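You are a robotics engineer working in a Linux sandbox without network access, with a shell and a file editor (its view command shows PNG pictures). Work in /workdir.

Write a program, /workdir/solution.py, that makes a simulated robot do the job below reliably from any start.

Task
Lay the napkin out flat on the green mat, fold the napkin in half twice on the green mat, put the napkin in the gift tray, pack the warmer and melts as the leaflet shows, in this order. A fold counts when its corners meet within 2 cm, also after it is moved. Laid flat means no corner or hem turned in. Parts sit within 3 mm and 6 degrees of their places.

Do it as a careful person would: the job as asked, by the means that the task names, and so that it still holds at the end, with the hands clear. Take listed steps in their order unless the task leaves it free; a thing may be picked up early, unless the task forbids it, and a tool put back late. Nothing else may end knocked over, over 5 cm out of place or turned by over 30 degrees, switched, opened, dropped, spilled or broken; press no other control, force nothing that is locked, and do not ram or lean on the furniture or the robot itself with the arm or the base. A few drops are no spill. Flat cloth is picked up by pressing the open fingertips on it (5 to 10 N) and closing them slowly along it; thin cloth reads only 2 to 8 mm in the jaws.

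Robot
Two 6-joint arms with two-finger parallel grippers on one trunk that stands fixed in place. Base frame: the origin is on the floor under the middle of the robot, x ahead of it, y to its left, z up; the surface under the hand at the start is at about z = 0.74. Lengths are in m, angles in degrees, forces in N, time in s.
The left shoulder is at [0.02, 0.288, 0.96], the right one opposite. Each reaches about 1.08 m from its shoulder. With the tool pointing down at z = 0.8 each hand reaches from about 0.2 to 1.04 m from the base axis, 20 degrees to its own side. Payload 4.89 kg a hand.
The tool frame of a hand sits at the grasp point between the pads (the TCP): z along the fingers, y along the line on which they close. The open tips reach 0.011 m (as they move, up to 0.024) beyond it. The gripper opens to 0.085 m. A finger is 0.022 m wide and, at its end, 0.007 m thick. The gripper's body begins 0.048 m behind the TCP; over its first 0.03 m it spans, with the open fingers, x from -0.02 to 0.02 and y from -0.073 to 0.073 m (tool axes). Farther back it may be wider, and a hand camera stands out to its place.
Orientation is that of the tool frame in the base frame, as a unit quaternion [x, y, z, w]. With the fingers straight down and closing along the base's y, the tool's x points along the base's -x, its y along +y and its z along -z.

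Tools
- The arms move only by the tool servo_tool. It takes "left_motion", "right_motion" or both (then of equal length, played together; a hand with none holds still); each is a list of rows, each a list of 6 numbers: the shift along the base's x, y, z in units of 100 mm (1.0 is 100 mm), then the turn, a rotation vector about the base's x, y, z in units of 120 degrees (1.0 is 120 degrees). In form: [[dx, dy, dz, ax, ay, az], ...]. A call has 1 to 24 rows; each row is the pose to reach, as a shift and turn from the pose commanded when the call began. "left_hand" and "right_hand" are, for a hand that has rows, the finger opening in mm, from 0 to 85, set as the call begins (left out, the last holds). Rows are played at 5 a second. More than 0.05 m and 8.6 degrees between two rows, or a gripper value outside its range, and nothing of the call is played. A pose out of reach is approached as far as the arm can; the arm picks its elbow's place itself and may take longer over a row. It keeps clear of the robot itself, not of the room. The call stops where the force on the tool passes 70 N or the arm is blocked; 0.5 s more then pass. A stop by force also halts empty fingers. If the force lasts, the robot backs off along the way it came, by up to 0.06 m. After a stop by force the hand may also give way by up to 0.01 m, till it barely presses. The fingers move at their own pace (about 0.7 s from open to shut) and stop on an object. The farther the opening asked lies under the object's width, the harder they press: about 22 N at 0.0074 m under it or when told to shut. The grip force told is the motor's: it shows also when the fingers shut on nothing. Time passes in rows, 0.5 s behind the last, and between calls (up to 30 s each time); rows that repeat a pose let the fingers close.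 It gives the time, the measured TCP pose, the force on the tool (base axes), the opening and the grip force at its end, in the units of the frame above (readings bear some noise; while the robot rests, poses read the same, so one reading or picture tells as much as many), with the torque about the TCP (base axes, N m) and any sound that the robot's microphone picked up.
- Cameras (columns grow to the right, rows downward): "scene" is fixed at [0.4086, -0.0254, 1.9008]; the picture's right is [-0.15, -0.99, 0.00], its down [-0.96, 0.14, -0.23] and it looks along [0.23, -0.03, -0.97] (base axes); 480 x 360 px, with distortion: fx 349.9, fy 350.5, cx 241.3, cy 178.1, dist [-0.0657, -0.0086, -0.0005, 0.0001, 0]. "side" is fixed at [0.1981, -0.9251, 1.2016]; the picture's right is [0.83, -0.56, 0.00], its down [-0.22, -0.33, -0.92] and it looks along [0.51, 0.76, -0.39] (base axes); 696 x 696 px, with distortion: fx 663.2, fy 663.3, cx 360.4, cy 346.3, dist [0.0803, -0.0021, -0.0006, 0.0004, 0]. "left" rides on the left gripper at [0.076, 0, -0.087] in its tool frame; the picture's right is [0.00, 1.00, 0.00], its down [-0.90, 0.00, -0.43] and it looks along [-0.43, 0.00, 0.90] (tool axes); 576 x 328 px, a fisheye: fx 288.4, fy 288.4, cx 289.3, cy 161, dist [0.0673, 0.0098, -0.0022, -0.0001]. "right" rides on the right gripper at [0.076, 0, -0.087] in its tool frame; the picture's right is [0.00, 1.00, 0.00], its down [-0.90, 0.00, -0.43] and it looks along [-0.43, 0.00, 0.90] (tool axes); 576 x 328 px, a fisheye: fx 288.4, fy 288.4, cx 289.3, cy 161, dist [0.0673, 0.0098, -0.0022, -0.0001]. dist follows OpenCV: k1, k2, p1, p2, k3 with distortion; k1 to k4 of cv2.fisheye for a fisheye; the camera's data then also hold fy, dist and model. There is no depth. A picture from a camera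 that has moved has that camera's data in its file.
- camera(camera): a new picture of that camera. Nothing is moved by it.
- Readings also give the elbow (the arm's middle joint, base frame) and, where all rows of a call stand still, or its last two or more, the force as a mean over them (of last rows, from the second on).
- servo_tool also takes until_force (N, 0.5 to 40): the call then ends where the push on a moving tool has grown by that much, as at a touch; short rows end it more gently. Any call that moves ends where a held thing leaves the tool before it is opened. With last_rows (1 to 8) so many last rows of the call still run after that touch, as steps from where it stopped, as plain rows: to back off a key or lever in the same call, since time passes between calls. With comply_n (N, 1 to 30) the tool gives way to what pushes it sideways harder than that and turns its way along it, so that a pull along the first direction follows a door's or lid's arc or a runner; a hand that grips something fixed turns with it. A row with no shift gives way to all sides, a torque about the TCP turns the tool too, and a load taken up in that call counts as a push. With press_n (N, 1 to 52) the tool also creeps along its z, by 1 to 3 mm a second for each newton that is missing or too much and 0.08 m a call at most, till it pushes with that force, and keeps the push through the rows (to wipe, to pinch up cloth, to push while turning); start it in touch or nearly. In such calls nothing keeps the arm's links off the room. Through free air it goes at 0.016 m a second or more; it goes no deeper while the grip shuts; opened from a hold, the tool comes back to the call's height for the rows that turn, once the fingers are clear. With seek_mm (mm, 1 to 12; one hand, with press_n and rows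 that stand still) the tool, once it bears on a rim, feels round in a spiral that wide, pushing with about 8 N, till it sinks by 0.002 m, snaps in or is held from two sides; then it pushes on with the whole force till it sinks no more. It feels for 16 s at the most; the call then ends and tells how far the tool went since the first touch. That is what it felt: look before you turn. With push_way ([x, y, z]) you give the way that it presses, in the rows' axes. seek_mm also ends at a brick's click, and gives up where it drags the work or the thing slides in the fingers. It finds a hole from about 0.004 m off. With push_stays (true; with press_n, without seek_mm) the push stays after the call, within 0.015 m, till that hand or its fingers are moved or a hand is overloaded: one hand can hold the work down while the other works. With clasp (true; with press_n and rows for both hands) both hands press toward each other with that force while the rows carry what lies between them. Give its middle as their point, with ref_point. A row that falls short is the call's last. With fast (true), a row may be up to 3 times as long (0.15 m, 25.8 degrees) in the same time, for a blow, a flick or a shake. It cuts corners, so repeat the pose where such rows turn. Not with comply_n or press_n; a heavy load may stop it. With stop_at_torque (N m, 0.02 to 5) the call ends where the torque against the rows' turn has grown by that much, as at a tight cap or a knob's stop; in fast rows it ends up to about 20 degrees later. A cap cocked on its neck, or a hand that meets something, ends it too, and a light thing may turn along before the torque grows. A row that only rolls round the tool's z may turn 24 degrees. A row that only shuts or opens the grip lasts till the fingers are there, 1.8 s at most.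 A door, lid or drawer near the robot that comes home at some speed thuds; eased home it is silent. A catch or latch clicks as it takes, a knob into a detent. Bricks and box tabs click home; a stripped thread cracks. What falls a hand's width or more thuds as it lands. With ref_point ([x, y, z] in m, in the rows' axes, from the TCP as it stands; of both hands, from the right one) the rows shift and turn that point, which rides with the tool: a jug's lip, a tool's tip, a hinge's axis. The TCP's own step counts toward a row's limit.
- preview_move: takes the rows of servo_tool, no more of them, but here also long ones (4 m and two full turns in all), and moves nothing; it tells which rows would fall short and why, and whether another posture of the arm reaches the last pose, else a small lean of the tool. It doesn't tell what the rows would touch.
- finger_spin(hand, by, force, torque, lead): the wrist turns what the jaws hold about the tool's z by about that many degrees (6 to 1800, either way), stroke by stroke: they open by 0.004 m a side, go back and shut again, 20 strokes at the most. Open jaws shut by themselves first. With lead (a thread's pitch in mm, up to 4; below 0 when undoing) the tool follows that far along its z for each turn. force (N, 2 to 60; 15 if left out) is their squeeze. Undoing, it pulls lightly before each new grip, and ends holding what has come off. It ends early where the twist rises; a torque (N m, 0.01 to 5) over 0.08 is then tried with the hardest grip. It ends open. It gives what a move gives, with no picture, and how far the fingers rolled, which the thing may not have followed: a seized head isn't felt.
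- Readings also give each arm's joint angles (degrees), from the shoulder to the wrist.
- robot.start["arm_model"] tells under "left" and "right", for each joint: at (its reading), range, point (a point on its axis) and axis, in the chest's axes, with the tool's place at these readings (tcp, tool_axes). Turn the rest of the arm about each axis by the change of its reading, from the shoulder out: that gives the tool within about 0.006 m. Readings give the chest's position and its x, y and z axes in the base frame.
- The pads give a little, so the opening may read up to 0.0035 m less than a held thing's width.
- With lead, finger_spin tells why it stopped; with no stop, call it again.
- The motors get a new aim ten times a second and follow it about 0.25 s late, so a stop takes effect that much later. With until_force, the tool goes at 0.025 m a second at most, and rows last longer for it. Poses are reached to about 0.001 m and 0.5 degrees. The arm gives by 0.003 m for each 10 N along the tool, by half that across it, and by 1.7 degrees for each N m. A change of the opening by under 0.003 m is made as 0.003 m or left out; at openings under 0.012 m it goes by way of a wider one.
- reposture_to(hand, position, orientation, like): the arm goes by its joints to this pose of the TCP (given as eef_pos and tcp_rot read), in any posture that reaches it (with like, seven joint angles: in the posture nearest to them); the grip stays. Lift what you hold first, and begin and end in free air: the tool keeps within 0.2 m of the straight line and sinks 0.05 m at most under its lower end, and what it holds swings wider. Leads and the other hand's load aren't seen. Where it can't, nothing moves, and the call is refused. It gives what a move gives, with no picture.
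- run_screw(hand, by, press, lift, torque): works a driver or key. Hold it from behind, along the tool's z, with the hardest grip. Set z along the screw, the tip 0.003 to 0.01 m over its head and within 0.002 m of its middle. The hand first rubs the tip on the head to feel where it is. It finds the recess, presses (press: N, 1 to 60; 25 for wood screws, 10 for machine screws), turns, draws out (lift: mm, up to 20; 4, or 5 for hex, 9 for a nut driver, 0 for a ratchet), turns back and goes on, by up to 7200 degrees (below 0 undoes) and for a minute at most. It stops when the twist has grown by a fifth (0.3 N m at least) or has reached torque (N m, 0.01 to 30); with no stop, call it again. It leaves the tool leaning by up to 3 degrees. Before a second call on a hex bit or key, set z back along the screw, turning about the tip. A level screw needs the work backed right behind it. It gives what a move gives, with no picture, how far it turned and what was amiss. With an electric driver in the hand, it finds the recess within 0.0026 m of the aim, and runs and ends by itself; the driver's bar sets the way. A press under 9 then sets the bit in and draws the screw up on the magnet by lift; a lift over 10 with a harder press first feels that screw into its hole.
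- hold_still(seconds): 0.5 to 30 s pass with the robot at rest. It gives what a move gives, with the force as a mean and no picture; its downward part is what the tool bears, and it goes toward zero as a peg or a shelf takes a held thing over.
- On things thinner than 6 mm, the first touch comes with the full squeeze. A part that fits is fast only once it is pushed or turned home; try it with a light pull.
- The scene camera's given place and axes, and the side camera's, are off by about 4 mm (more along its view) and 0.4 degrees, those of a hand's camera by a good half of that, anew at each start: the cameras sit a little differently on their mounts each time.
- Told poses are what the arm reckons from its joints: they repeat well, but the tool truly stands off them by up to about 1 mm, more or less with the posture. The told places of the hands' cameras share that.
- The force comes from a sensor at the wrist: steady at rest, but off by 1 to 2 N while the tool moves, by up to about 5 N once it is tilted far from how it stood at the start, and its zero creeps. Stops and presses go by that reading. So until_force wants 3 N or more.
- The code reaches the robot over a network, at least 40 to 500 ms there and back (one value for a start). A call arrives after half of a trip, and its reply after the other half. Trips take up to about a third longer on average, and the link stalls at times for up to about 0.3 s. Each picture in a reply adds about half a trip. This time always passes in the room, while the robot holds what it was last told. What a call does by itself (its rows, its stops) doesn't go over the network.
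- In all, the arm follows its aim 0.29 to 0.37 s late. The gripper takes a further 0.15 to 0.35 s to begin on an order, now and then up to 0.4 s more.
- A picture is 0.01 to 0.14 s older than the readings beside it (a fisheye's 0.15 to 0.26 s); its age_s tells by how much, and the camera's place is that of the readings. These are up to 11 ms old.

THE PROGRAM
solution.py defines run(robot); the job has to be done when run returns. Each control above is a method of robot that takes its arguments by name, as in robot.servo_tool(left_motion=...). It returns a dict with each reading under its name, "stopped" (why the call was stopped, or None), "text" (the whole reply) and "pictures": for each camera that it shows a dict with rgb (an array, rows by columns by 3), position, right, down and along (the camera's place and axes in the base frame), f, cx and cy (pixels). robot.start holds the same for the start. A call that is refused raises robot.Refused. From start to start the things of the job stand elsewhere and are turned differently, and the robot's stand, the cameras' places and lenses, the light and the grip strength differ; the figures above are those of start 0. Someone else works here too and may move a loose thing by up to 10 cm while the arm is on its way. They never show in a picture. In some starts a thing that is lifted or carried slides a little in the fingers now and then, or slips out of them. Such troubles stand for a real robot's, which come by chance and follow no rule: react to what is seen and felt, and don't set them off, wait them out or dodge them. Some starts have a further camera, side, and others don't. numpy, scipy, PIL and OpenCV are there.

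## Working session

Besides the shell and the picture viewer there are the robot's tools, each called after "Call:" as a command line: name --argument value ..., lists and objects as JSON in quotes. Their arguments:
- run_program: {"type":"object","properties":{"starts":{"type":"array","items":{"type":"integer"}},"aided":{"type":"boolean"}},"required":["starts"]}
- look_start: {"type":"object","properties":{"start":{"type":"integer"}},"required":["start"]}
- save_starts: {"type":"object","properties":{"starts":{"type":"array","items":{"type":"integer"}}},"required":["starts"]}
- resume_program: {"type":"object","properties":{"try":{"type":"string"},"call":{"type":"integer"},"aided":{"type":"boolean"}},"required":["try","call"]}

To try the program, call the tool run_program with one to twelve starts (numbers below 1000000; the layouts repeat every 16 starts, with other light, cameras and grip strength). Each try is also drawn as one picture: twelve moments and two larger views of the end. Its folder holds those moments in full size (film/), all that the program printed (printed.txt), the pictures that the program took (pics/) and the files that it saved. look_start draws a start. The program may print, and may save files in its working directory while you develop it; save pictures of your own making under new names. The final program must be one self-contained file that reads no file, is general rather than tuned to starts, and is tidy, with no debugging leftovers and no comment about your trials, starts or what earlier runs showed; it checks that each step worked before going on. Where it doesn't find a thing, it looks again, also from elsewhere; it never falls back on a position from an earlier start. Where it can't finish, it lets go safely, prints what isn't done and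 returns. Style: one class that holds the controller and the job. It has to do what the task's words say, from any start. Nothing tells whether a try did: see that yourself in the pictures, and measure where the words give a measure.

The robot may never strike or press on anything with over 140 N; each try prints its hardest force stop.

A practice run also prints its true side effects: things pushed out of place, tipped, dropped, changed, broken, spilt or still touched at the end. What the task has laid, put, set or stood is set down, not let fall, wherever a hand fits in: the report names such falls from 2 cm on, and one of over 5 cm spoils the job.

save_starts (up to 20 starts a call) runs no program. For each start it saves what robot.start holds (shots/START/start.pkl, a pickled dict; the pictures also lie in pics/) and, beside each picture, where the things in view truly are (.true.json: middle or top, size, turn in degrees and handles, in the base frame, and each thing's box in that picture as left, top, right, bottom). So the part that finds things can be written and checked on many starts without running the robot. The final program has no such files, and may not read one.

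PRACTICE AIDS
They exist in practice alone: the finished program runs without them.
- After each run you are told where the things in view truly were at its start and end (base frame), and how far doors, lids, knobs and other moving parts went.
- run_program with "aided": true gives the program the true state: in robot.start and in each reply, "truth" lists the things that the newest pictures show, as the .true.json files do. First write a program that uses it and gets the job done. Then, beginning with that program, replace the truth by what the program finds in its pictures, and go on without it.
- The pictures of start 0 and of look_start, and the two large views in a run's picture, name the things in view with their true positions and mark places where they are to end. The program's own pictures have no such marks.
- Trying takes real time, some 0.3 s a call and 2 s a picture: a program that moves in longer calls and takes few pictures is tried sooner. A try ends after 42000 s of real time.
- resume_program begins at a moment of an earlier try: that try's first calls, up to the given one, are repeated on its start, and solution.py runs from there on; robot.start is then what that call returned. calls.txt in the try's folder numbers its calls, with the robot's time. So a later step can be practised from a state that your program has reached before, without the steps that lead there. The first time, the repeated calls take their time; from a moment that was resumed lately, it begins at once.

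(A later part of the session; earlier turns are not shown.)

```bash
cd /workdir; python3 - <<'E'
import json,pickle
for i in range(16):
    T={}
    for c in ('scene','side','right','left'):
        for t in json.load(open(f'shots/{i}/pics/000_{c}.true.json'))['things']:
            T[t['name']+('_top' if 'top' in t else '')]=t
    s=pickle.load(open(f'shots/{i}/start.pkl','rb'))
    print('==',i, s['left_eef_pos'],s['right_eef_pos'],s['chest position'],'cam',s['pictures']['scene']['position'],s['pictures']['scene']['f'])
    n=T['napkin'];print(' napkin',n['centre'],n['top_z'],n['lies_open'])
    for k in ('green mat_top','gift tray_top'): print(' ',k,T[k]['top'],T[k]['size'],T[k]['yaw'],end='')
    print()
    print('  '+'; '.join(f"{k.split()[0]} {t['centre']} t{t['tilt']}" for k,t in T.items() if 'tilt' in t), T['gift board']['yaw'])
E
python3 - <<'E'
from PIL import Image
import os
os.chdir('/workdir')
W=Image.new('RGB',(1800,900))
for k,(i,b) in enumerate([(10,(480,190,696,406)),(3,(480,220,696,436))]):
    W.paste(Image.open(f'shots/{i}/pics/000_side.png').crop((b[0]-30,b[1]-10,696,b[3]+20)).resize((900,900),Image.LANCZOS),(k*900,0))
W.save('v/leaf.png')
E
```

```text
== 0 [0.5449, 0.1316, 1.0178] [0.5935, -0.454, 1.0784] [-0.0001, -0.0002, 0.96] cam [ 0.4086 -0.0254  1.9008] 349.9
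 napkin [0.656, 0.025, 0.761] 0.798 0.22
  green mat_top [0.698, 0.098, 0.74] [0.44, 0.44] -90.0  gift tray_top [0.585, -0.257, 0.758] [0.208, 0.208] -90.0
  beeswax [0.576, -0.491, 0.764] t0; melt [0.647, -0.421, 0.781] t0; warmer [0.765, -0.538, 0.762] t0; pink [0.69, -0.522, 0.762] t0; green [0.548, -0.424, 0.762] t0; orange [0.72, -0.461, 0.762] t0; purple [0.635, -0.543, 0.762] t0; red [0.494, -0.531, 0.762] t0; gift [0.636, -0.372, 0.746] t0; gift [0.632, -0.257, 0.765] t0 -90.0
== 1 [0.6441, 0.2812, 1.0052] [0.6718, -0.2672, 1.0477] [-0.0001, -0.0, 0.96] cam [1.0898 0.016  1.8428] 332.1
 napkin [0.806, 0.08, 0.762] 0.808 0.23
  green mat_top [0.798, 0.148, 0.74] [0.44, 0.44] -90.0  gift tray_top [0.685, -0.207, 0.758] [0.208, 0.208] -90.0
  beeswax [0.638, -0.377, 0.764] t0; melt [0.819, -0.397, 0.781] t0; warmer [0.833, -0.477, 0.762] t0; pink [0.881, -0.359, 0.762] t0; green [0.729, -0.372, 0.762] t0; orange [0.659, -0.512, 0.762] t0; purple [0.691, -0.423, 0.762] t0; red [0.569, -0.381, 0.762] t0; gift [0.732, -0.207, 0.765] t0; gift [0.736, -0.322, 0.746] t0; gift [1.047, -0.301, 0.873] t0 -90.0
== 2 [0.577, 0.2397, 1.0235] [0.5559, -0.2752, 1.0174] [0.0001, 0.0, 0.96] cam [ 0.5026 -0.298   1.9066] 299.9
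 napkin [0.761, 0.14, 0.761] 0.802 0.2
  green mat_top [0.748, 0.148, 0.74] [0.44, 0.44] -90.0  gift tray_top [0.635, -0.207, 0.758] [0.208, 0.208] -90.0
  beeswax [0.589, -0.36, 0.764] t0; melt [0.769, -0.397, 0.781] t0; warmer [0.769, -0.497, 0.762] t0; pink [0.615, -0.508, 0.762] t0; green [0.832, -0.412, 0.762] t0; orange [0.605, -0.455, 0.762] t0; purple [0.646, -0.381, 0.762] t0; red [0.568, -0.589, 0.755] t90; gift [0.686, -0.322, 0.746] t0; gift [0.682, -0.207, 0.765] t0 -90.0
== 3 [0.5532, 0.0897, 1.0465] [0.6194, -0.4299, 1.0923] [-0.0, 0.0001, 0.9601] cam [0.5336 0.1168 2.2644] 377.2
 napkin [0.622, 0.118, 0.765] 0.806 0.17
  green mat_top [0.648, 0.098, 0.74] [0.44, 0.44] -90.0  gift tray_top [0.535, -0.257, 0.758] [0.208, 0.208] -90.0
  beeswax [0.502, -0.446, 0.764] t0; melt [0.709, -0.466, 0.781] t0; warmer [0.624, -0.527, 0.762] t0; pink [0.557, -0.549, 0.762] t0; green [0.639, -0.448, 0.762] t0; orange [0.536, -0.502, 0.762] t0; purple [0.575, -0.406, 0.762] t0; red [0.449, -0.53, 0.762] t0; gift [0.586, -0.372, 0.746] t0; gift [0.582, -0.257, 0.765] t0; gift [0.937, -0.357, 0.873] t0 -90.0
== 4 [0.5495, 0.3762, 1.0489] [0.706, -0.2349, 0.9936] [-0.0002, 0.0001, 0.9599] cam [0.6036 0.2627 1.9369] 326.0
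 napkin [0.788, 0.305, 0.762] 0.799 0.18
  green mat_top [0.748, 0.298, 0.74] [0.44, 0.44] -90.0  gift tray_top [0.635, -0.057, 0.758] [0.208, 0.208] -90.0
  beeswax [0.588, -0.227, 0.764] t0; melt [0.811, -0.226, 0.781] t0; warmer [0.769, -0.347, 0.762] t0; pink [0.679, -0.362, 0.762] t0; green [0.737, -0.232, 0.762] t0; orange [0.651, -0.298, 0.762] t0; purple [0.702, -0.305, 0.762] t0; red [0.532, -0.409, 0.762] t0; gift [0.686, -0.172, 0.746] t0; gift [0.682, -0.057, 0.765] t0; gift [1.041, -0.185, 0.873] t0 -90.0
== 5 [0.6352, 0.3061, 1.063] [0.6546, -0.2003, 1.0232] [0.0001, -0.0001, 0.9598] cam [1.1007 0.1425 1.8738] 346.7
 napkin [0.742, 0.257, 0.763] 0.806 0.21
  green mat_top [0.798, 0.248, 0.74] [0.44, 0.44] -90.0  gift tray_top [0.685, -0.107, 0.758] [0.208, 0.208] -90.0
  beeswax [0.638, -0.277, 0.764] t0; melt [0.804, -0.285, 0.781] t0; warmer [0.87, -0.397, 0.762] t0; pink [0.728, -0.265, 0.762] t0; green [0.657, -0.376, 0.762] t0; orange [0.888, -0.315, 0.762] t0; purple [0.716, -0.315, 0.762] t0; red [0.624, -0.474, 0.756] t35; gift [0.736, -0.222, 0.746] t0; gift [0.732, -0.107, 0.765] t0 -90.0
== 6 [0.6221, 0.3131, 1.0158] [0.586, -0.1874, 1.0223] [-0.0001, -0.0, 0.96] cam [ 0.9109 -0.0162  1.9144] 331.5
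 napkin [0.755, 0.252, 0.764] 0.81 0.22
  green mat_top [0.748, 0.298, 0.74] [0.44, 0.44] -90.0  gift tray_top [0.635, -0.057, 0.758] [0.208, 0.208] -90.0
  beeswax [0.588, -0.227, 0.764] t0; melt [0.787, -0.236, 0.781] t0; warmer [0.8, -0.36, 0.762] t0; pink [0.679, -0.362, 0.762] t0; green [0.679, -0.222, 0.762] t0; orange [0.605, -0.279, 0.762] t0; purple [0.679, -0.292, 0.762] t0; red [0.654, -0.439, 0.755] t90; gift [0.686, -0.172, 0.746] t0; gift [0.682, -0.057, 0.765] t0 -90.0
== 7 [0.6488, 0.2615, 1.0856] [0.5843, -0.3691, 1.0468] [0.0, 0.0001, 0.9602] cam [0.812  0.0508 1.8972] 295.0
 napkin [0.651, 0.195, 0.762] 0.81 0.19
  green mat_top [0.698, 0.148, 0.74] [0.44, 0.44] -90.0  gift tray_top [0.585, -0.207, 0.758] [0.208, 0.208] -90.0
  beeswax [0.539, -0.363, 0.764] t0; melt [0.755, -0.407, 0.781] t0; warmer [0.719, -0.497, 0.762] t0; pink [0.655, -0.426, 0.762] t0; green [0.598, -0.374, 0.762] t0; orange [0.559, -0.512, 0.762] t0; purple [0.592, -0.44, 0.762] t0; red [0.482, -0.431, 0.762] t0; gift [0.636, -0.322, 0.746] t0; gift [0.632, -0.207, 0.765] t0; gift [0.928, -0.344, 0.873] t0 -90.0
== 8 [0.6318, 0.1768, 1.065] [0.551, -0.2831, 1.0694] [0.0001, 0.0, 0.9599] cam [0.3999 0.074  1.8964] 328.0
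 napkin [0.666, 0.094, 0.764] 0.819 0.21
  green mat_top [0.648, 0.148, 0.74] [0.44, 0.44] -90.0  gift tray_top [0.535, -0.207, 0.758] [0.208, 0.208] -90.0
  beeswax [0.488, -0.377, 0.764] t0; melt [0.691, -0.377, 0.781] t0; warmer [0.72, -0.478, 0.762] t0; pink [0.574, -0.464, 0.762] t0; green [0.602, -0.396, 0.762] t0; orange [0.509, -0.512, 0.762] t0; purple [0.521, -0.449, 0.762] t0; red [0.423, -0.405, 0.762] t0; gift [0.582, -0.207, 0.765] t0; gift [0.586, -0.322, 0.746] t0; gift [0.929, -0.262, 0.873] t0 -90.0
== 9 [0.5118, 0.2283, 1.0614] [0.5654, -0.2101, 1.0094] [-0.0001, -0.0001, 0.96] cam [0.3911 0.2513 1.8573] 355.7
 napkin [0.748, 0.209, 0.764] 0.813 0.19
  green mat_top [0.798, 0.248, 0.74] [0.44, 0.44] -90.0  gift tray_top [0.685, -0.107, 0.758] [0.208, 0.208] -90.0
  beeswax [0.638, -0.277, 0.764] t0; melt [0.846, -0.275, 0.781] t0; warmer [0.794, -0.404, 0.762] t0; pink [0.723, -0.251, 0.762] t0; green [0.884, -0.372, 0.762] t0; orange [0.764, -0.299, 0.762] t0; purple [0.678, -0.355, 0.762] t0; red [0.589, -0.447, 0.762] t0; gift [0.736, -0.222, 0.746] t0; gift [0.732, -0.107, 0.765] t0 -90.0
== 10 [0.5236, 0.1993, 1.0515] [0.62, -0.3935, 1.0863] [0.0001, -0.0001, 0.9599] cam [ 4.8250e-01 -1.8000e-03  1.9034e+00] 342.4
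 napkin [0.718, 0.178, 0.764] 0.807 0.2
  green mat_top [0.748, 0.148, 0.74] [0.44, 0.44] -90.0  gift tray_top [0.635, -0.207, 0.758] [0.208, 0.208] -90.0
  beeswax [0.623, -0.403, 0.764] t0; melt [0.813, -0.376, 0.781] t0; warmer [0.769, -0.497, 0.762] t0; pink [0.693, -0.463, 0.762] t0; green [0.709, -0.41, 0.762] t0; orange [0.609, -0.512, 0.762] t0; purple [0.838, -0.478, 0.762] t0; red [0.539, -0.519, 0.762] t0; gift [0.686, -0.322, 0.746] t0; gift [0.682, -0.207, 0.765] t0 -90.0
== 11 [0.5181, 0.214, 1.0543] [0.621, -0.262, 1.0089] [-0.0002, 0.0001, 0.9599] cam [ 0.999  -0.0311  1.8694] 331.0
 napkin [0.716, 0.134, 0.76] 0.802 0.25
  green mat_top [0.748, 0.148, 0.74] [0.44, 0.44] -90.0  gift tray_top [0.635, -0.207, 0.758] [0.208, 0.208] -90.0
  beeswax [0.635, -0.355, 0.764] t0; melt [0.769, -0.397, 0.781] t0; warmer [0.75, -0.494, 0.762] t0; pink [0.679, -0.512, 0.762] t0; green [0.834, -0.436, 0.762] t0; orange [0.598, -0.448, 0.762] t0; purple [0.676, -0.42, 0.762] t0; red [0.53, -0.396, 0.762] t0; gift [0.682, -0.207, 0.765] t0; gift [0.686, -0.322, 0.746] t0 -90.0
== 12 [0.6262, 0.2784, 0.9921] [0.542, -0.1415, 1.0381] [0.0, -0.0001, 0.9598] cam [0.7402 0.0094 1.892 ] 346.0
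 napkin [0.615, 0.292, 0.763] 0.803 0.23
  green mat_top [0.598, 0.248, 0.74] [0.44, 0.44] -90.0  gift tray_top [0.485, -0.107, 0.758] [0.208, 0.208] -90.0
  beeswax [0.69, -0.369, 0.764] t0; melt [0.619, -0.297, 0.781] t0; warmer [0.619, -0.397, 0.762] t0; pink [0.468, -0.327, 0.762] t0; green [0.448, -0.381, 0.762] t0; orange [0.531, -0.4, 0.762] t0; purple [0.523, -0.324, 0.762] t0; red [0.398, -0.4, 0.762] t0; gift [0.532, -0.107, 0.765] t0; gift [0.536, -0.222, 0.746] t0; gift [0.88, -0.136, 0.873] t0 -90.0
== 13 [0.5443, 0.3258, 1.0727] [0.595, -0.2234, 0.9928] [-0.0001, -0.0, 0.96] cam [0.4913 0.3882 1.8761] 306.2
 napkin [0.689, 0.273, 0.763] 0.804 0.2
  green mat_top [0.648, 0.248, 0.74] [0.44, 0.44] -90.0  gift tray_top [0.535, -0.107, 0.758] [0.208, 0.208] -90.0
  beeswax [0.488, -0.277, 0.764] t0; melt [0.703, -0.271, 0.781] t0; warmer [0.703, -0.367, 0.762] t0; pink [0.567, -0.411, 0.762] t0; green [0.577, -0.257, 0.762] t0; orange [0.529, -0.353, 0.762] t0; purple [0.589, -0.332, 0.762] t0; red [0.43, -0.429, 0.762] t0; gift [0.586, -0.222, 0.746] t0; gift [0.582, -0.107, 0.765] t0; gift [0.916, -0.214, 0.873] t0 -90.0
== 14 [0.5047, 0.2429, 1.0333] [0.5734, -0.2574, 1.0525] [0.0, 0.0002, 0.9598] cam [0.8069 0.0047 2.2816] 450.3
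 napkin [0.635, 0.229, 0.765] 0.816 0.17
  green mat_top [0.698, 0.248, 0.74] [0.44, 0.44] -90.0  gift tray_top [0.585, -0.107, 0.758] [0.208, 0.208] -90.0
  beeswax [0.538, -0.277, 0.764] t0; melt [0.708, -0.28, 0.781] t0; warmer [0.719, -0.397, 0.762] t0; pink [0.629, -0.412, 0.762] t0; green [0.61, -0.288, 0.762] t0; orange [0.559, -0.412, 0.762] t0; purple [0.629, -0.342, 0.762] t0; red [0.492, -0.46, 0.762] t0; gift [0.636, -0.222, 0.746] t0; gift [0.632, -0.107, 0.765] t0 -90.0
== 15 [0.5473, 0.2289, 0.9971] [0.5677, -0.3191, 1.0477] [0.0, -0.0001, 0.96] cam [0.6015 0.0397 1.8955] 316.2
 napkin [0.735, 0.15, 0.761] 0.798 0.22
  green mat_top [0.798, 0.148, 0.74] [0.44, 0.44] -90.0  gift tray_top [0.685, -0.207, 0.758] [0.208, 0.208] -90.0
  beeswax [0.638, -0.377, 0.764] t0; melt [0.834, -0.372, 0.781] t0; warmer [0.864, -0.462, 0.762] t0; pink [0.709, -0.499, 0.762] t0; green [0.689, -0.368, 0.762] t0; orange [0.669, -0.428, 0.762] t0; purple [0.8, -0.509, 0.762] t0; red [0.613, -0.497, 0.762] t0; gift [0.736, -0.322, 0.746] t0; gift [0.732, -0.207, 0.765] t0 -90.0
```

View /workdir/v/leaf.png

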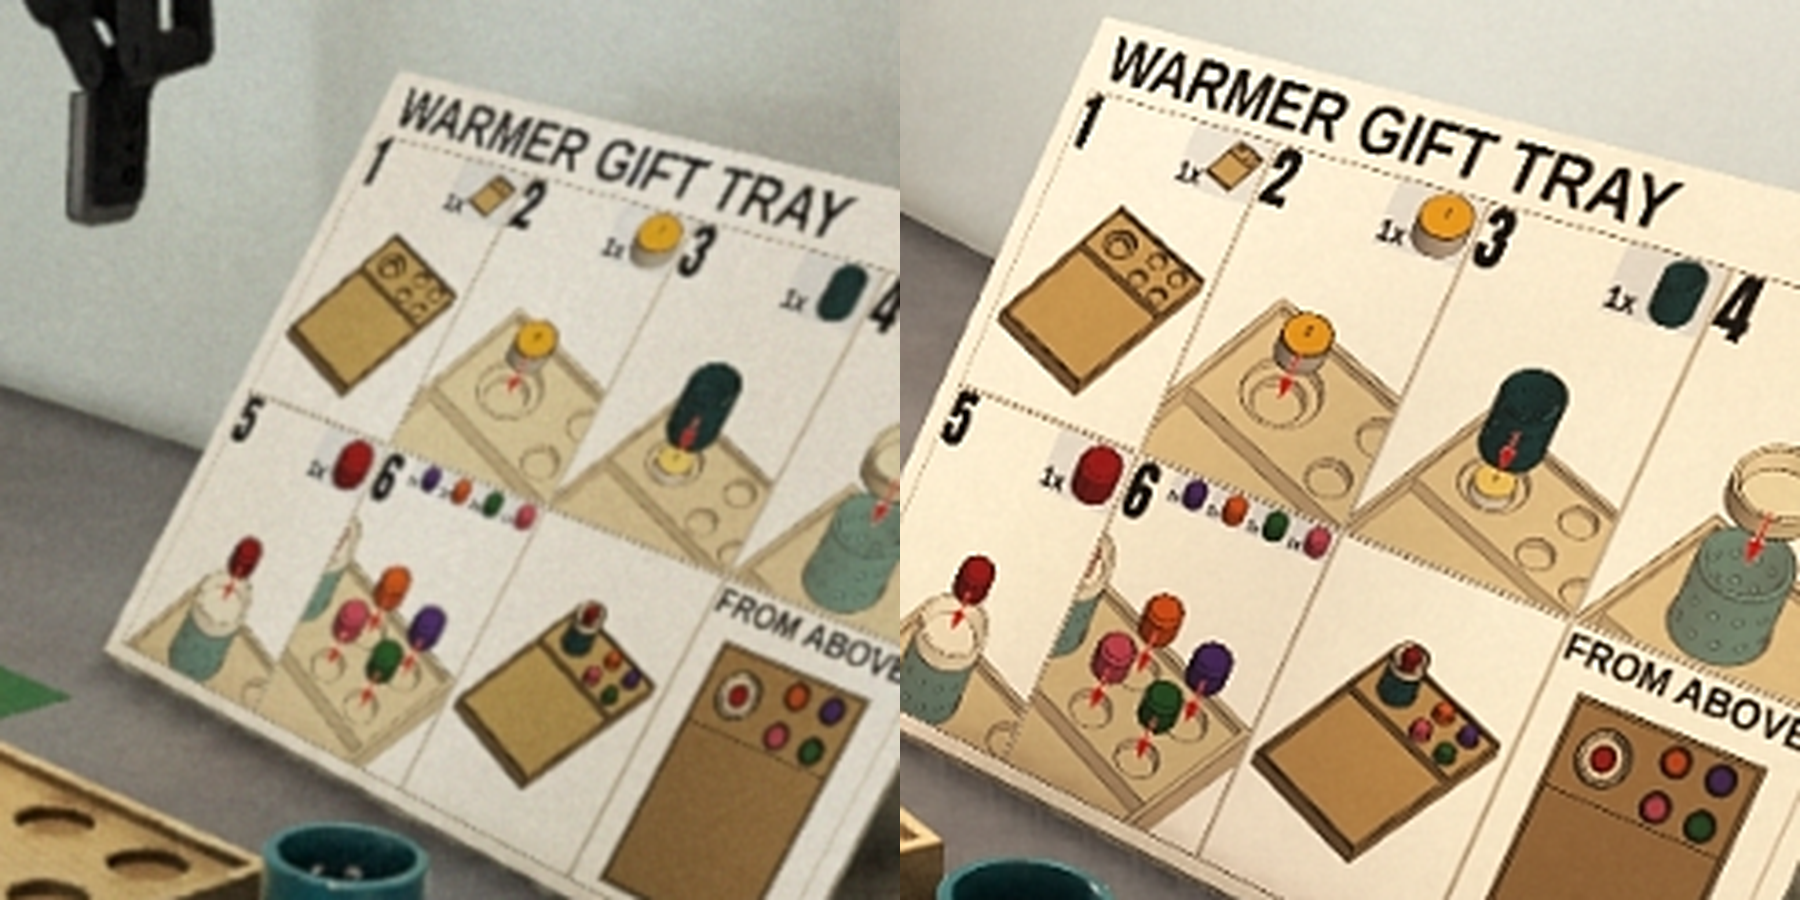

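```bash
cd /workdir; cat > geo.py <<'E'
import numpy as np, cv2, pickle, json
def project(p, P):
    P=np.asarray(P,float); sh=P.shape[:-1]; d=P.reshape(-1,3)-p['position']
    x,y,z=d@p['right'],d@p['down'],d@p['along']
    k=p['dist']
    if p['model']=='fisheye':
        r=np.hypot(x,y); th=np.arctan2(r,z); t2=th*th
        s=th*(1+t2*(k[0]+t2*(k[1]+t2*(k[2]+t2*k[3]))))/np.maximum(r,1e-9)
        u,v=x*s,y*s
    else:
        z=np.maximum(z,1e-3)
        a,b=x/z,y/z; r2=np.minimum(a*a+b*b,2.0); s=1+r2*(k[0]+r2*(k[1]+r2*k[4]))
        u=a*s+2*k[2]*a*b+k[3]*(r2+2*a*a); v=b*s+k[2]*(r2+2*b*b)+2*k[3]*a*b
    return np.stack([u*p['f']+p['cx'],v*p['fy']+p['cy']],-1).reshape(*sh,2)
def ortho(p,x0,x1,y0,y1,z,res):
    xs=np.arange(x1,x0,-res); ys=np.arange(y1,y0,-res)
    X,Y=np.meshgrid(xs,ys,indexing='ij')
    uv=project(p,np.stack([X,Y,np.full_like(X,z)],-1)).astype(np.float32)
    return cv2.remap(p['rgb'],uv[...,0],uv[...,1],cv2.INTER_CUBIC)
def start(i): return pickle.load(open(f'/workdir/shots/{i}/start.pkl','rb'))
def truth(i):
    T={}
    import os
    for c in ('scene','side','right','left'):
        f=f'/workdir/shots/{i}/pics/000_{c}.true.json'
        if os.path.exists(f):
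            for t in json.load(open(f))['things']:
                T[t['name']+('_top' if 'top' in t else '')]=t
    return T
E
python3 - <<'E'
from geo import *
from PIL import Image
W=Image.new('RGB',(1600,1600))
for i in range(16):
    s=start(i); T=truth(i); c=np.array(T['gift tray']['centre'])
    uv=project(s['pictures']['side'],c+[0.29,-0.17,0.06])
    u,v=int(uv[0]),int(uv[1])
    W.paste(Image.fromarray(s['pictures']['side']['rgb']).crop((u-110,v-110,u+90,v+90)).resize((400,400),Image.LANCZOS),((i%4)*400,(i//4)*400))
    for k,t in T.items():
        if 'leaf' in k: print(i,t)
W.save('v/leaf.png')
E
```

```text
1 {'name': 'gift leaflet', 'centre': [1.047, -0.301, 0.873], 'size': [0.42, 0.193, 0.265], 'yaw': -86.0, 'tilt': 0, 'foot_top_z': [0.74, 1.005], 'box': [-67, 224, 142, 442]}
3 {'name': 'gift leaflet', 'centre': [0.937, -0.357, 0.873], 'size': [0.42, 0.193, 0.265], 'yaw': -78.0, 'tilt': 0, 'foot_top_z': [0.74, 1.005], 'box': [-46, 209, 204, 433]}
4 {'name': 'gift leaflet', 'centre': [1.041, -0.185, 0.873], 'size': [0.42, 0.193, 0.265], 'yaw': -74.0, 'tilt': 0, 'foot_top_z': [0.74, 1.005], 'box': [-42, 231, 151, 432]}
7 {'name': 'gift leaflet', 'centre': [0.928, -0.344, 0.873], 'size': [0.42, 0.193, 0.265], 'yaw': -91.0, 'tilt': 0, 'foot_top_z': [0.74, 1.005], 'box': [-70, 177, 134, 370]}
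8 {'name': 'gift leaflet', 'centre': [0.929, -0.262, 0.873], 'size': [0.42, 0.193, 0.265], 'yaw': -107.0, 'tilt': 0, 'foot_top_z': [0.74, 1.005], 'box': [-70, 169, 172, 404]}
12 {'name': 'gift leaflet', 'centre': [0.88, -0.136, 0.873], 'size': [0.42, 0.193, 0.265], 'yaw': -99.0, 'tilt': 0, 'foot_top_z': [0.74, 1.005], 'box': [-70, 177, 200, 446]}
13 {'name': 'gift leaflet', 'centre': [0.916, -0.214, 0.873], 'size': [0.42, 0.193, 0.265], 'yaw': -89.0, 'tilt': 0, 'foot_top_z': [0.74, 1.005], 'box': [-63, 205, 161, 401]}
```

View /workdir/v/leaf.png

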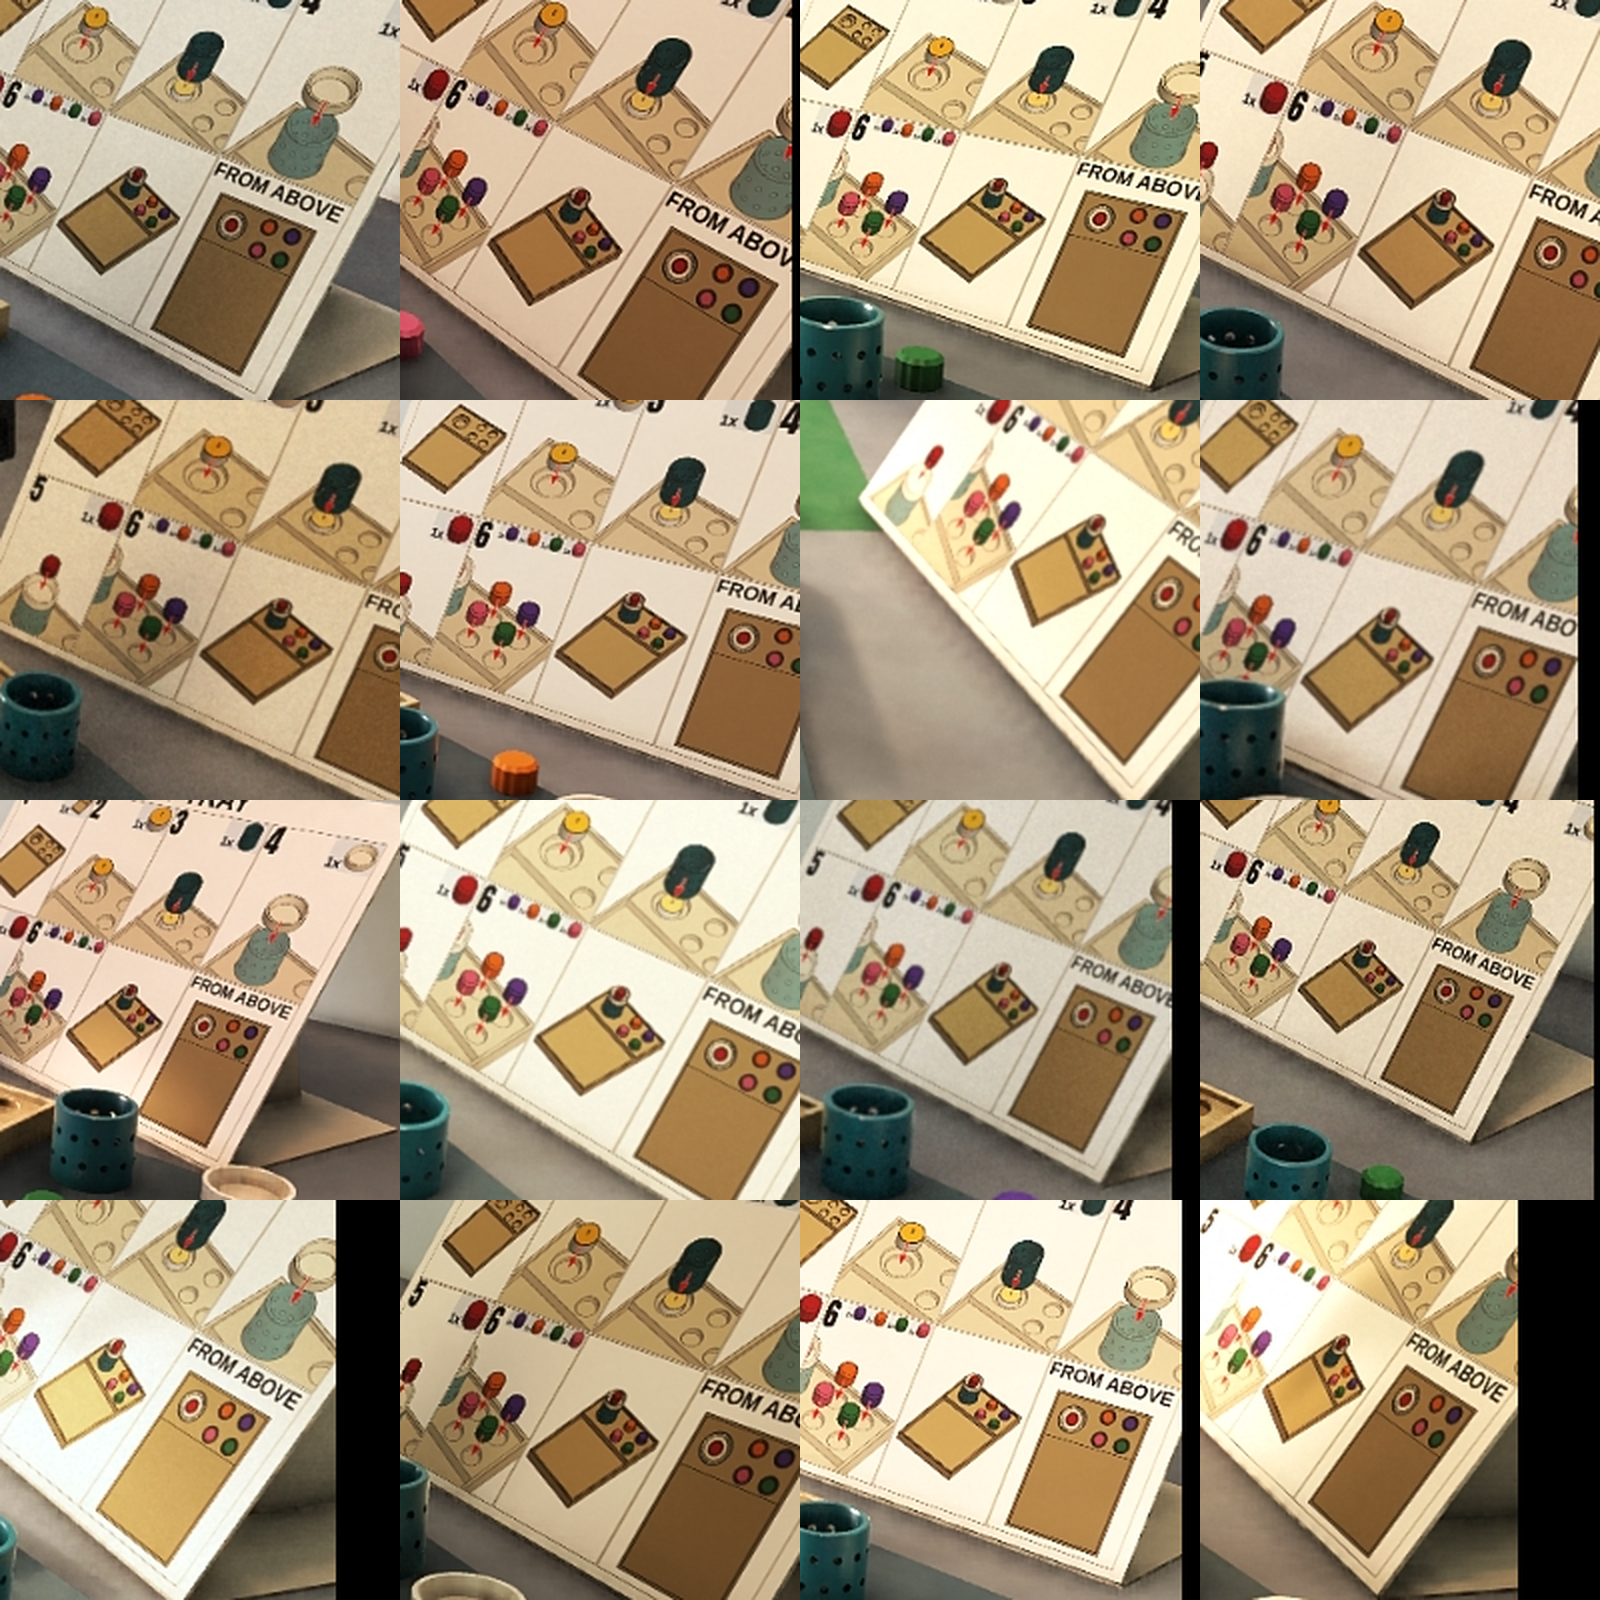

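```bash
cd /workdir
cat > lib.py <<'E'
import numpy as np, cv2, time, pickle
from scipy.spatial.transform import Rotation as Rot
def down(yaw=0.0, tilt=0.0):
    return Rot.from_euler('z',yaw,degrees=True)*Rot.from_euler('y',180-tilt,degrees=True)
class Ctl:
    def __init__(s,robot):
        s.r=robot; s.last=robot.start; s.t0=time.time(); s.n=0
    def pose(s,h): return np.array(s.last[h+'_eef_pos']), Rot.from_quat(s.last[h+'_tcp_rot'])
    def log(s,tag):
        L=s.last
        print(f"[{time.time()-s.t0:.0f}s c{L['clock']}] {tag} stop={L['stopped']}",*[f"| {h[0]} {L[h+'_eef_pos']} F{L[h+'_ft_force']} w{L[h+'_width']} g{L[h+'_grasp_force']}" for h in ('left','right')])
    def move(s,left=None,right=None,lw=None,rw=None,speed=0.2,hold=0,tag='',**kw):
        goals={h:g for h,g in (('left',left),('right',right)) if g is not None}
        n=1; P={}
        for h,(p,R) in goals.items():
            p0,R0=s.pose(h); p=p0 if p is None else np.array(p,float); R=R0 if R is None else R
            rv=(R*R0.inv()).as_rotvec(); P[h]=(p-p0,rv)
            n=max(n,int(np.ceil(np.linalg.norm(p-p0)/min(0.048,speed/5))),int(np.ceil(np.degrees(np.linalg.norm(rv))/8.3)))
        fr=[(k+1)/n for k in range(n)]+[1.0]*hold; done=0
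        while fr:
            part,fr=fr[:24],fr[24:]; a={}
            for h,(d,rv) in P.items():
                a[h+'_motion']=[[*map(float,d*(f-done)*10),*map(float,np.degrees(rv)*(f-done)/120)] for f in part]
                w=lw if h=='left' else rw
                if w is not None: a[h+'_hand']=w
            s.last=s.r.servo_tool(**a,**kw); done=part[-1]
            if s.last['stopped']: break
        s.log('move '+tag); return s.last
    def look(s,c,name=None):
        r=s.r.camera(camera=c); s.truth=r.get('truth'); s.n+=1
        p=r['pictures'][c]
        pickle.dump((p,s.truth,{k:v for k,v in s.last.items() if k not in('pictures',)}),open(f'p_{name or s.n}_{c}.pkl','wb'))
        return p
    def nap(s,src=None):
        for t in (src or s.truth):
            if t['name']=='napkin': return t
E
cat lib.py > solution.py; cat >> solution.py <<'E'
def run(robot):
    c=Ctl(robot)
    print(robot.start['truth'])
    n=c.nap(robot.start['truth'])
    m=np.array(n['centre'])
    c.move(left=([m[0]-0.02,m[1],0.88],down(0)),right=([0.72,-0.27,0.87],down(0)))
    print(c.last['text']); print(c.last.keys(), c.last['pictures'].keys())
    c.look('left'); c.look('right'); c.log('looked')
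    top=np.array(n['own_corners'][2])
    c.move(left=([top[0],top[1],0.83],down(0)),right=([0.55,-0.40,0.95],down(0)),lw=50)
    c.move(left=([top[0],top[1],0.785],down(0)),speed=0.1)
    c.move(left=(None,None),lw=0,hold=4)
    c.look('left')
    c.move(left=([0.65,0.1,1.25],down(0)),speed=0.15,hold=5)
    c.look('side'); print(c.nap()); c.look('left'); c.look('scene');c.log('looked')
E
```

```text
(no output)
```

Call:
run_program --starts '[0]' --aided true

```text
start 0: the program ran to its end; ended at 19 s after 11 calls; force stops 0; side effects: gift napkin is still touched; picture: runs/002_start0/film.png
truly, at the start (base frame, m): napkin middle [0.656, 0.025, 0.761], its own corners [[0.571, 0.098, 0.744], [0.616, -0.027, 0.741], [0.626, 0.018, 0.798], [0.782, -0.001, 0.741]], 22% lying open; green mat top [0.698, 0.098, 0.74], turned -90.0 degrees; gift tray top [0.585, -0.257, 0.758], turned -90.0 degrees; beeswax tealight middle [0.576, -0.491, 0.764], turned 82.0 degrees; melt warmer middle [0.647, -0.421, 0.781], turned 72.0 degrees; warmer dish middle [0.765, -0.538, 0.762], turned 105.0 degrees; pink wax melt middle [0.69, -0.522, 0.762], turned -168.0 degrees; green wax melt middle [0.548, -0.424, 0.762], turned -122.0 degrees; orange wax melt middle [0.72, -0.461, 0.762], turned 161.0 degrees; purple wax melt middle [0.635, -0.543, 0.762], turned 88.0 degrees; red wax melt middle [0.494, -0.531, 0.762], turned -80.0 degrees; gift board middle [0.636, -0.372, 0.746], turned -90.0 degrees; gift tray middle [0.632, -0.257, 0.765], turned -90.0 degrees
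truly, at the end (base frame, m): napkin middle [0.657, 0.099, 1.176], its own corners [[0.609, 0.179, 1.097], [0.587, 0.077, 1.089], [0.642, 0.1, 1.247], [0.731, 0.1, 1.082]], 14% lying open; green mat top [0.698, 0.098, 0.74], turned -90.0 degrees; gift tray top [0.585, -0.257, 0.758], turned -90.0 degrees; beeswax tealight middle [0.576, -0.491, 0.764], turned 82.0 degrees; melt warmer middle [0.647, -0.421, 0.781], turned 72.0 degrees; warmer dish middle [0.765, -0.538, 0.762], turned 105.0 degrees; pink wax melt middle [0.69, -0.522, 0.762], turned -168.0 degrees; green wax melt middle [0.548, -0.424, 0.762], turned -122.0 degrees; orange wax melt middle [0.72, -0.461, 0.762], turned 161.0 degrees; purple wax melt middle [0.635, -0.543, 0.762], turned 88.0 degrees; red wax melt middle [0.494, -0.531, 0.762], turned -80.0 degrees; gift board middle [0.636, -0.372, 0.746], turned -90.0 degrees; gift tray middle [0.632, -0.257, 0.765], turned -90.0 degrees; gift leaflet middle [0.97, -0.304, 0.873], turned -92.0 degrees
ft_eef_pos: [0.6361, 0.0248, 0.8796]
left_tcp_rot: [-0.001, 1.0, 0.0, 0.0]
left_ft_force: [0.2, 0.4, 0.4]
left_wrist_torque: [-0.05, 0.04, -0.01]
left_width: 0.0851
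left_grasp_force: 0.0
left_joint angles: [23.4, 34.6, 0.0, 84.1, 118.7, 90.0, 23.4]
left_elbow: [0.279, 0.3182, 1.3102]
right_eef_pos: [0.7197, -0.2695, 0.8699]
right_tcp_rot: [0.001, 1.0, 0.0, 0.0]
right_ft_force: [0.4, -0.6, 0.0]
right_wrist_torque: [0.07, 0.06, 0.02]
right_width: 0.0851
right_grasp_force: 0.0
right_joint angles: [1.4, 32.7, 0.0, 89.0, 121.7, 90.0, 1.5]
right_elbow: [0.2888, -0.407, 1.3181]
left joints allow a turn about the tool's z of: [190.0, -150.0]
right joints allow a turn about the tool's z of: [170.0, -170.0]
chest position: [-0.0001, -0.0002, 0.96]
chest axes: [[1.0, 0.0001, 0.0], [-0.0001, 1.0, 0.0], [0.0, 0.0, 1.0]]
dict_keys(['stopped', 'text', 'clock', 'left_eef_pos', 'left_tcp_rot', 'left_ft_force', 'left_wrist_torque', 'left_width', 'left_grasp_force', 'left_joint angles', 'left_elbow', 'right_eef_pos', 'right_tcp_rot', 'right_ft_force', 'right_wrist_torque', 'right_width', 'right_grasp_force', 'right_joint angles', 'right_elbow', "left joints allow a turn about the tool's z of", "right joints allow a turn about the tool's z of", 'chest position', 'chest axes', 'truth', 'pictures']) dict_keys([])
[10s c2.4] looked stop=None | l [0.6361, 0.0248, 0.8796] F[0.2, 0.4, 0.4] w0.0851 g0.0 | r [0.7197, -0.2695, 0.8699] F[0.4, -0.6, 0.0] w0.0851 g0.0
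[16s c4.9] move  stop=None | l [0.6254, 0.0177, 0.8304] F[0.3, 0.3, 0.5] w0.0504 g0.1 | r [0.5499, -0.4009, 0.9499] F[0.1, -0.6, 0.1] w0.0851 g0.1
[30s c6.3] move  stop=None | l [0.6265, 0.0187, 0.7851] F[-0.4, 0.1, 0.3] w0.0504 g0.0 | r [0.5501, -0.4004, 0.9497] F[0.0, -0.3, 0.1] w0.0851 g0.2
[131s c12.9] move  stop=None | l [0.6264, 0.0185, 0.7853] F[-0.1, 0.0, 1.7] w0.0048 g4.1 | r [0.5502, -0.4004, 0.9497] F[0.1, -0.6, 0.5] w0.0851 g0.0
[214s c18.2] move  stop=None | l [0.65, 0.1001, 1.2497] F[0.1, -0.1, -0.5] w0.004 g2.5 | r [0.5502, -0.4004, 0.9496] F[0.5, -0.5, -0.1] w0.0851 g0.1
{'name': 'napkin', 'centre': [0.657, 0.099, 1.176], 'corners': [[0.544, 0.081, 1.137], [0.738, 0.04, 1.144], [0.72, 0.133, 1.145], [0.609, 0.179, 1.097]], 'top_z': 1.248, 'own_corners': [[0.609, 0.179, 1.097], [0.587, 0.077, 1.089], [0.642, 0.1, 1.247], [0.731, 0.1, 1.082]], 'lies_open': 0.14}
[225s c18.2] looked stop=None | l [0.65, 0.1001, 1.2497] F[0.1, -0.1, -0.5] w0.004 g2.5 | r [0.5502, -0.4004, 0.9496] F[0.5, -0.5, -0.1] w0.0851 g0.1
```

```bash
cd /workdir; ls -R runs/002_start0 | head -50; cat runs/002_start0/calls.txt | cut -c1-300; head -c 1500 runs/002_start0/printed.txt
```

```text
runs/002_start0:
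calls.txt
film
film.png
p_1_left.pkl
p_2_right.pkl
p_3_left.pkl
p_4_side.pkl
p_5_left.pkl
p_6_scene.pkl
pics
printed.txt
solution.py

runs/002_start0/film:
00_0s.png
01_0s.png
02_6s.png
03_6s.png
04_13s.png
05_13s.png
06_18s.png
07_18s.png
08_19s.png
09_19s.png
10_19s.png
11_19s.png

runs/002_start0/pics:
000_left.json
000_left.png
000_right.json
000_right.png
000_scene.json
000_scene.png
000_side.json
000_side.png
002_left.json
002_left.png
003_right.json
003_right.png
009_left.json
009_left.png
012_side.json
012_side.png
013_left.json
013_left.png
014_scene.json
014_scene.png
1 2.4 s servo_tool
2 2.5 s camera
3 2.8 s camera
4 4.9 s servo_tool
5 6.3 s servo_tool
6 12.9 s servo_tool
7 13.1 s camera
8 18.2 s servo_tool
9 18.4 s camera
10 18.6 s camera
11 18.9 s camera
[{'name': 'napkin', 'centre': [0.656, 0.025, 0.761], 'corners': [[0.571, 0.098, 0.744], [0.633, -0.07, 0.757], [0.782, -0.001, 0.741], [0.638, 0.116, 0.756]], 'top_z': 0.798, 'own_corners': [[0.571, 0.098, 0.744], [0.616, -0.027, 0.741], [0.626, 0.018, 0.798], [0.782, -0.001, 0.741]], 'lies_open': 0.22}, {'name': 'green mat', 'top': [0.698, 0.098, 0.74], 'size': [0.44, 0.44], 'yaw': -90.0}, {'name': 'gift tray', 'top': [0.585, -0.257, 0.758], 'size': [0.208, 0.208], 'yaw': -90.0}, {'name': 'beeswax tealight', 'centre': [0.576, -0.491, 0.764], 'size': [0.038, 0.038, 0.024], 'yaw': 82.0, 'tilt': 0, 'foot_top_z': [0.752, 0.776]}, {'name': 'melt warmer', 'centre': [0.647, -0.421, 0.781], 'size': [0.058, 0.058, 0.058], 'yaw': 72.0, 'tilt': 0, 'foot_top_z': [0.752, 0.81]}, {'name': 'warmer dish', 'centre': [0.765, -0.538, 0.762], 'size': [0.058, 0.058, 0.021], 'yaw': 105.0, 'tilt': 0, 'foot_top_z': [0.752, 0.773]}, {'name': 'pink wax melt', 'centre': [0.69, -0.522, 0.762], 'size': [0.03, 0.03, 0.021], 'yaw': -168.0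, 'tilt': 0, 'foot_top_z': [0.752, 0.773]}, {'name': 'green wax melt', 'centre': [0.548, -0.424, 0.762], 'size': [0.03, 0.03, 0.021], 'yaw': -122.0, 'tilt': 0, 'foot_top_z': [0.752, 0.773]}, {'name': 'orange wax melt', 'centre': [0.72, -0.461, 0.762], 'size': [0.03, 0.03, 0.021], 'yaw': 161.0, 'tilt': 0, 'foot_top_z': [0.752, 0.773]}, {'name': 'purple wax melt', 'centre': [0.635, -0.543, 0.762], 'size': [0.03, 0.03, 0.021], 'yaw': 88.0, 'tilt': 0, 'foot_top_z': [0.752, 0.
```

View /workdir/runs/002_start0/film.png

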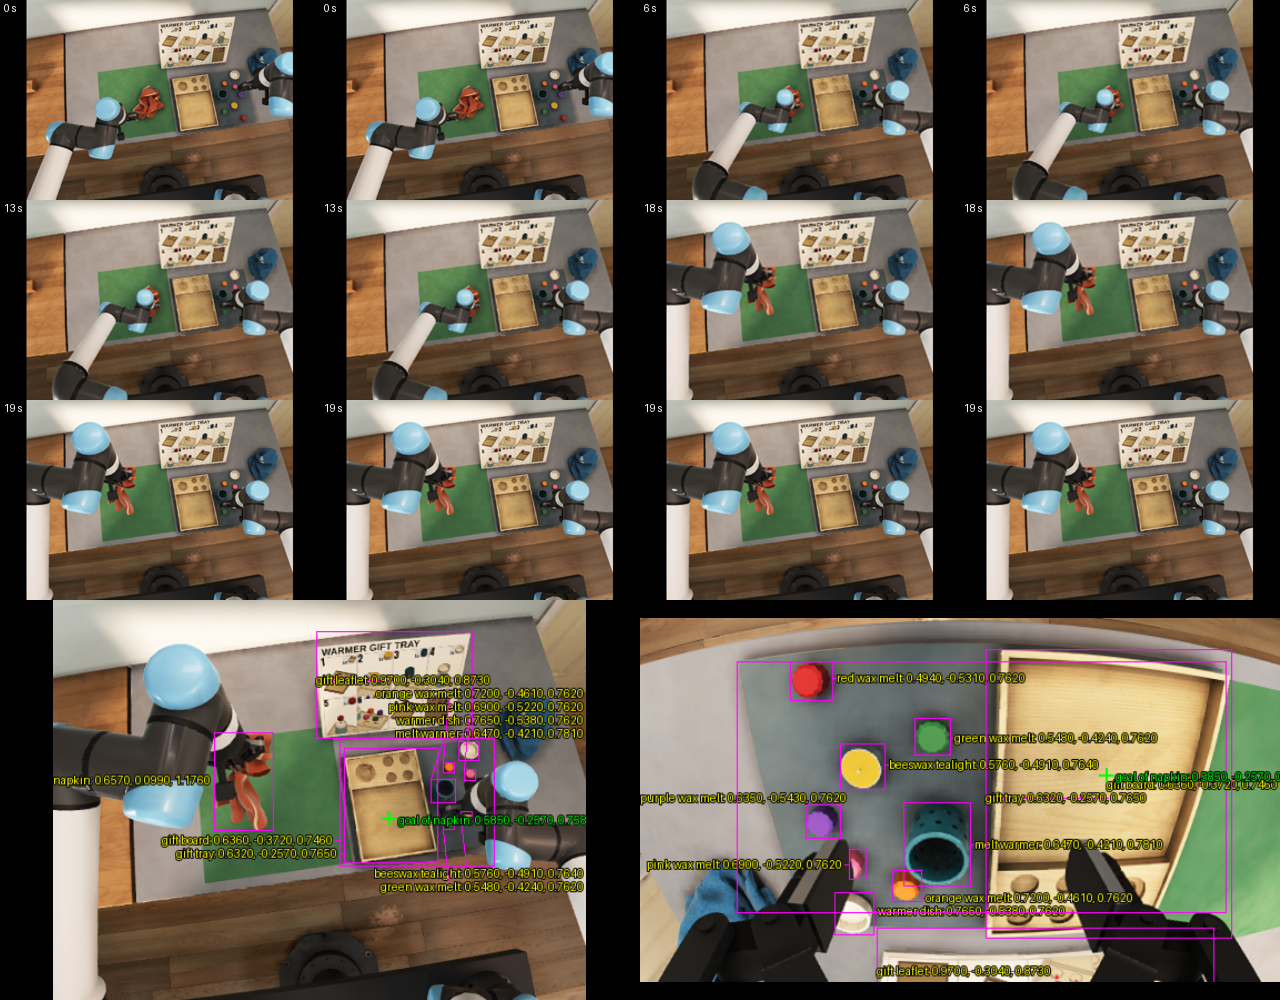

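```bash
cd /workdir; cat > mont.py <<'E'
#!/usr/bin/env python3
import sys
from PIL import Image, ImageDraw
def mont(files,out,cols=2,scale=1.0):
    ims=[Image.open(f).convert('RGB') for f in files]
    w=int(max(i.size[0] for i in ims)*scale); h=int(max(i.size[1] for i in ims)*scale)
    W=Image.new('RGB',(w*min(cols,len(ims)),h*((len(ims)+cols-1)//cols)))
    for k,(f,i) in enumerate(zip(files,ims)):
        i=i.resize((int(i.size[0]*scale),int(i.size[1]*scale)),Image.LANCZOS)
        ImageDraw.Draw(i).text((3,3),'/'.join(f.replace('/pics','').split('/')[-2:])[:-4],fill=(255,255,0),stroke_width=1,stroke_fill=(0,0,0))
        W.paste(i,((k%cols)*w,(k//cols)*h))
    W.save(out)
if __name__=='__main__':
    mont(sys.argv[4:],sys.argv[1],int(sys.argv[2]),float(sys.argv[3]))
E
chmod +x mont.py; P=runs/002_start0/pics; ./mont.py v/a.png 2 1.5 $P/002_left.png $P/003_right.png $P/009_left.png $P/013_left.png
```

```text
(no output)
```

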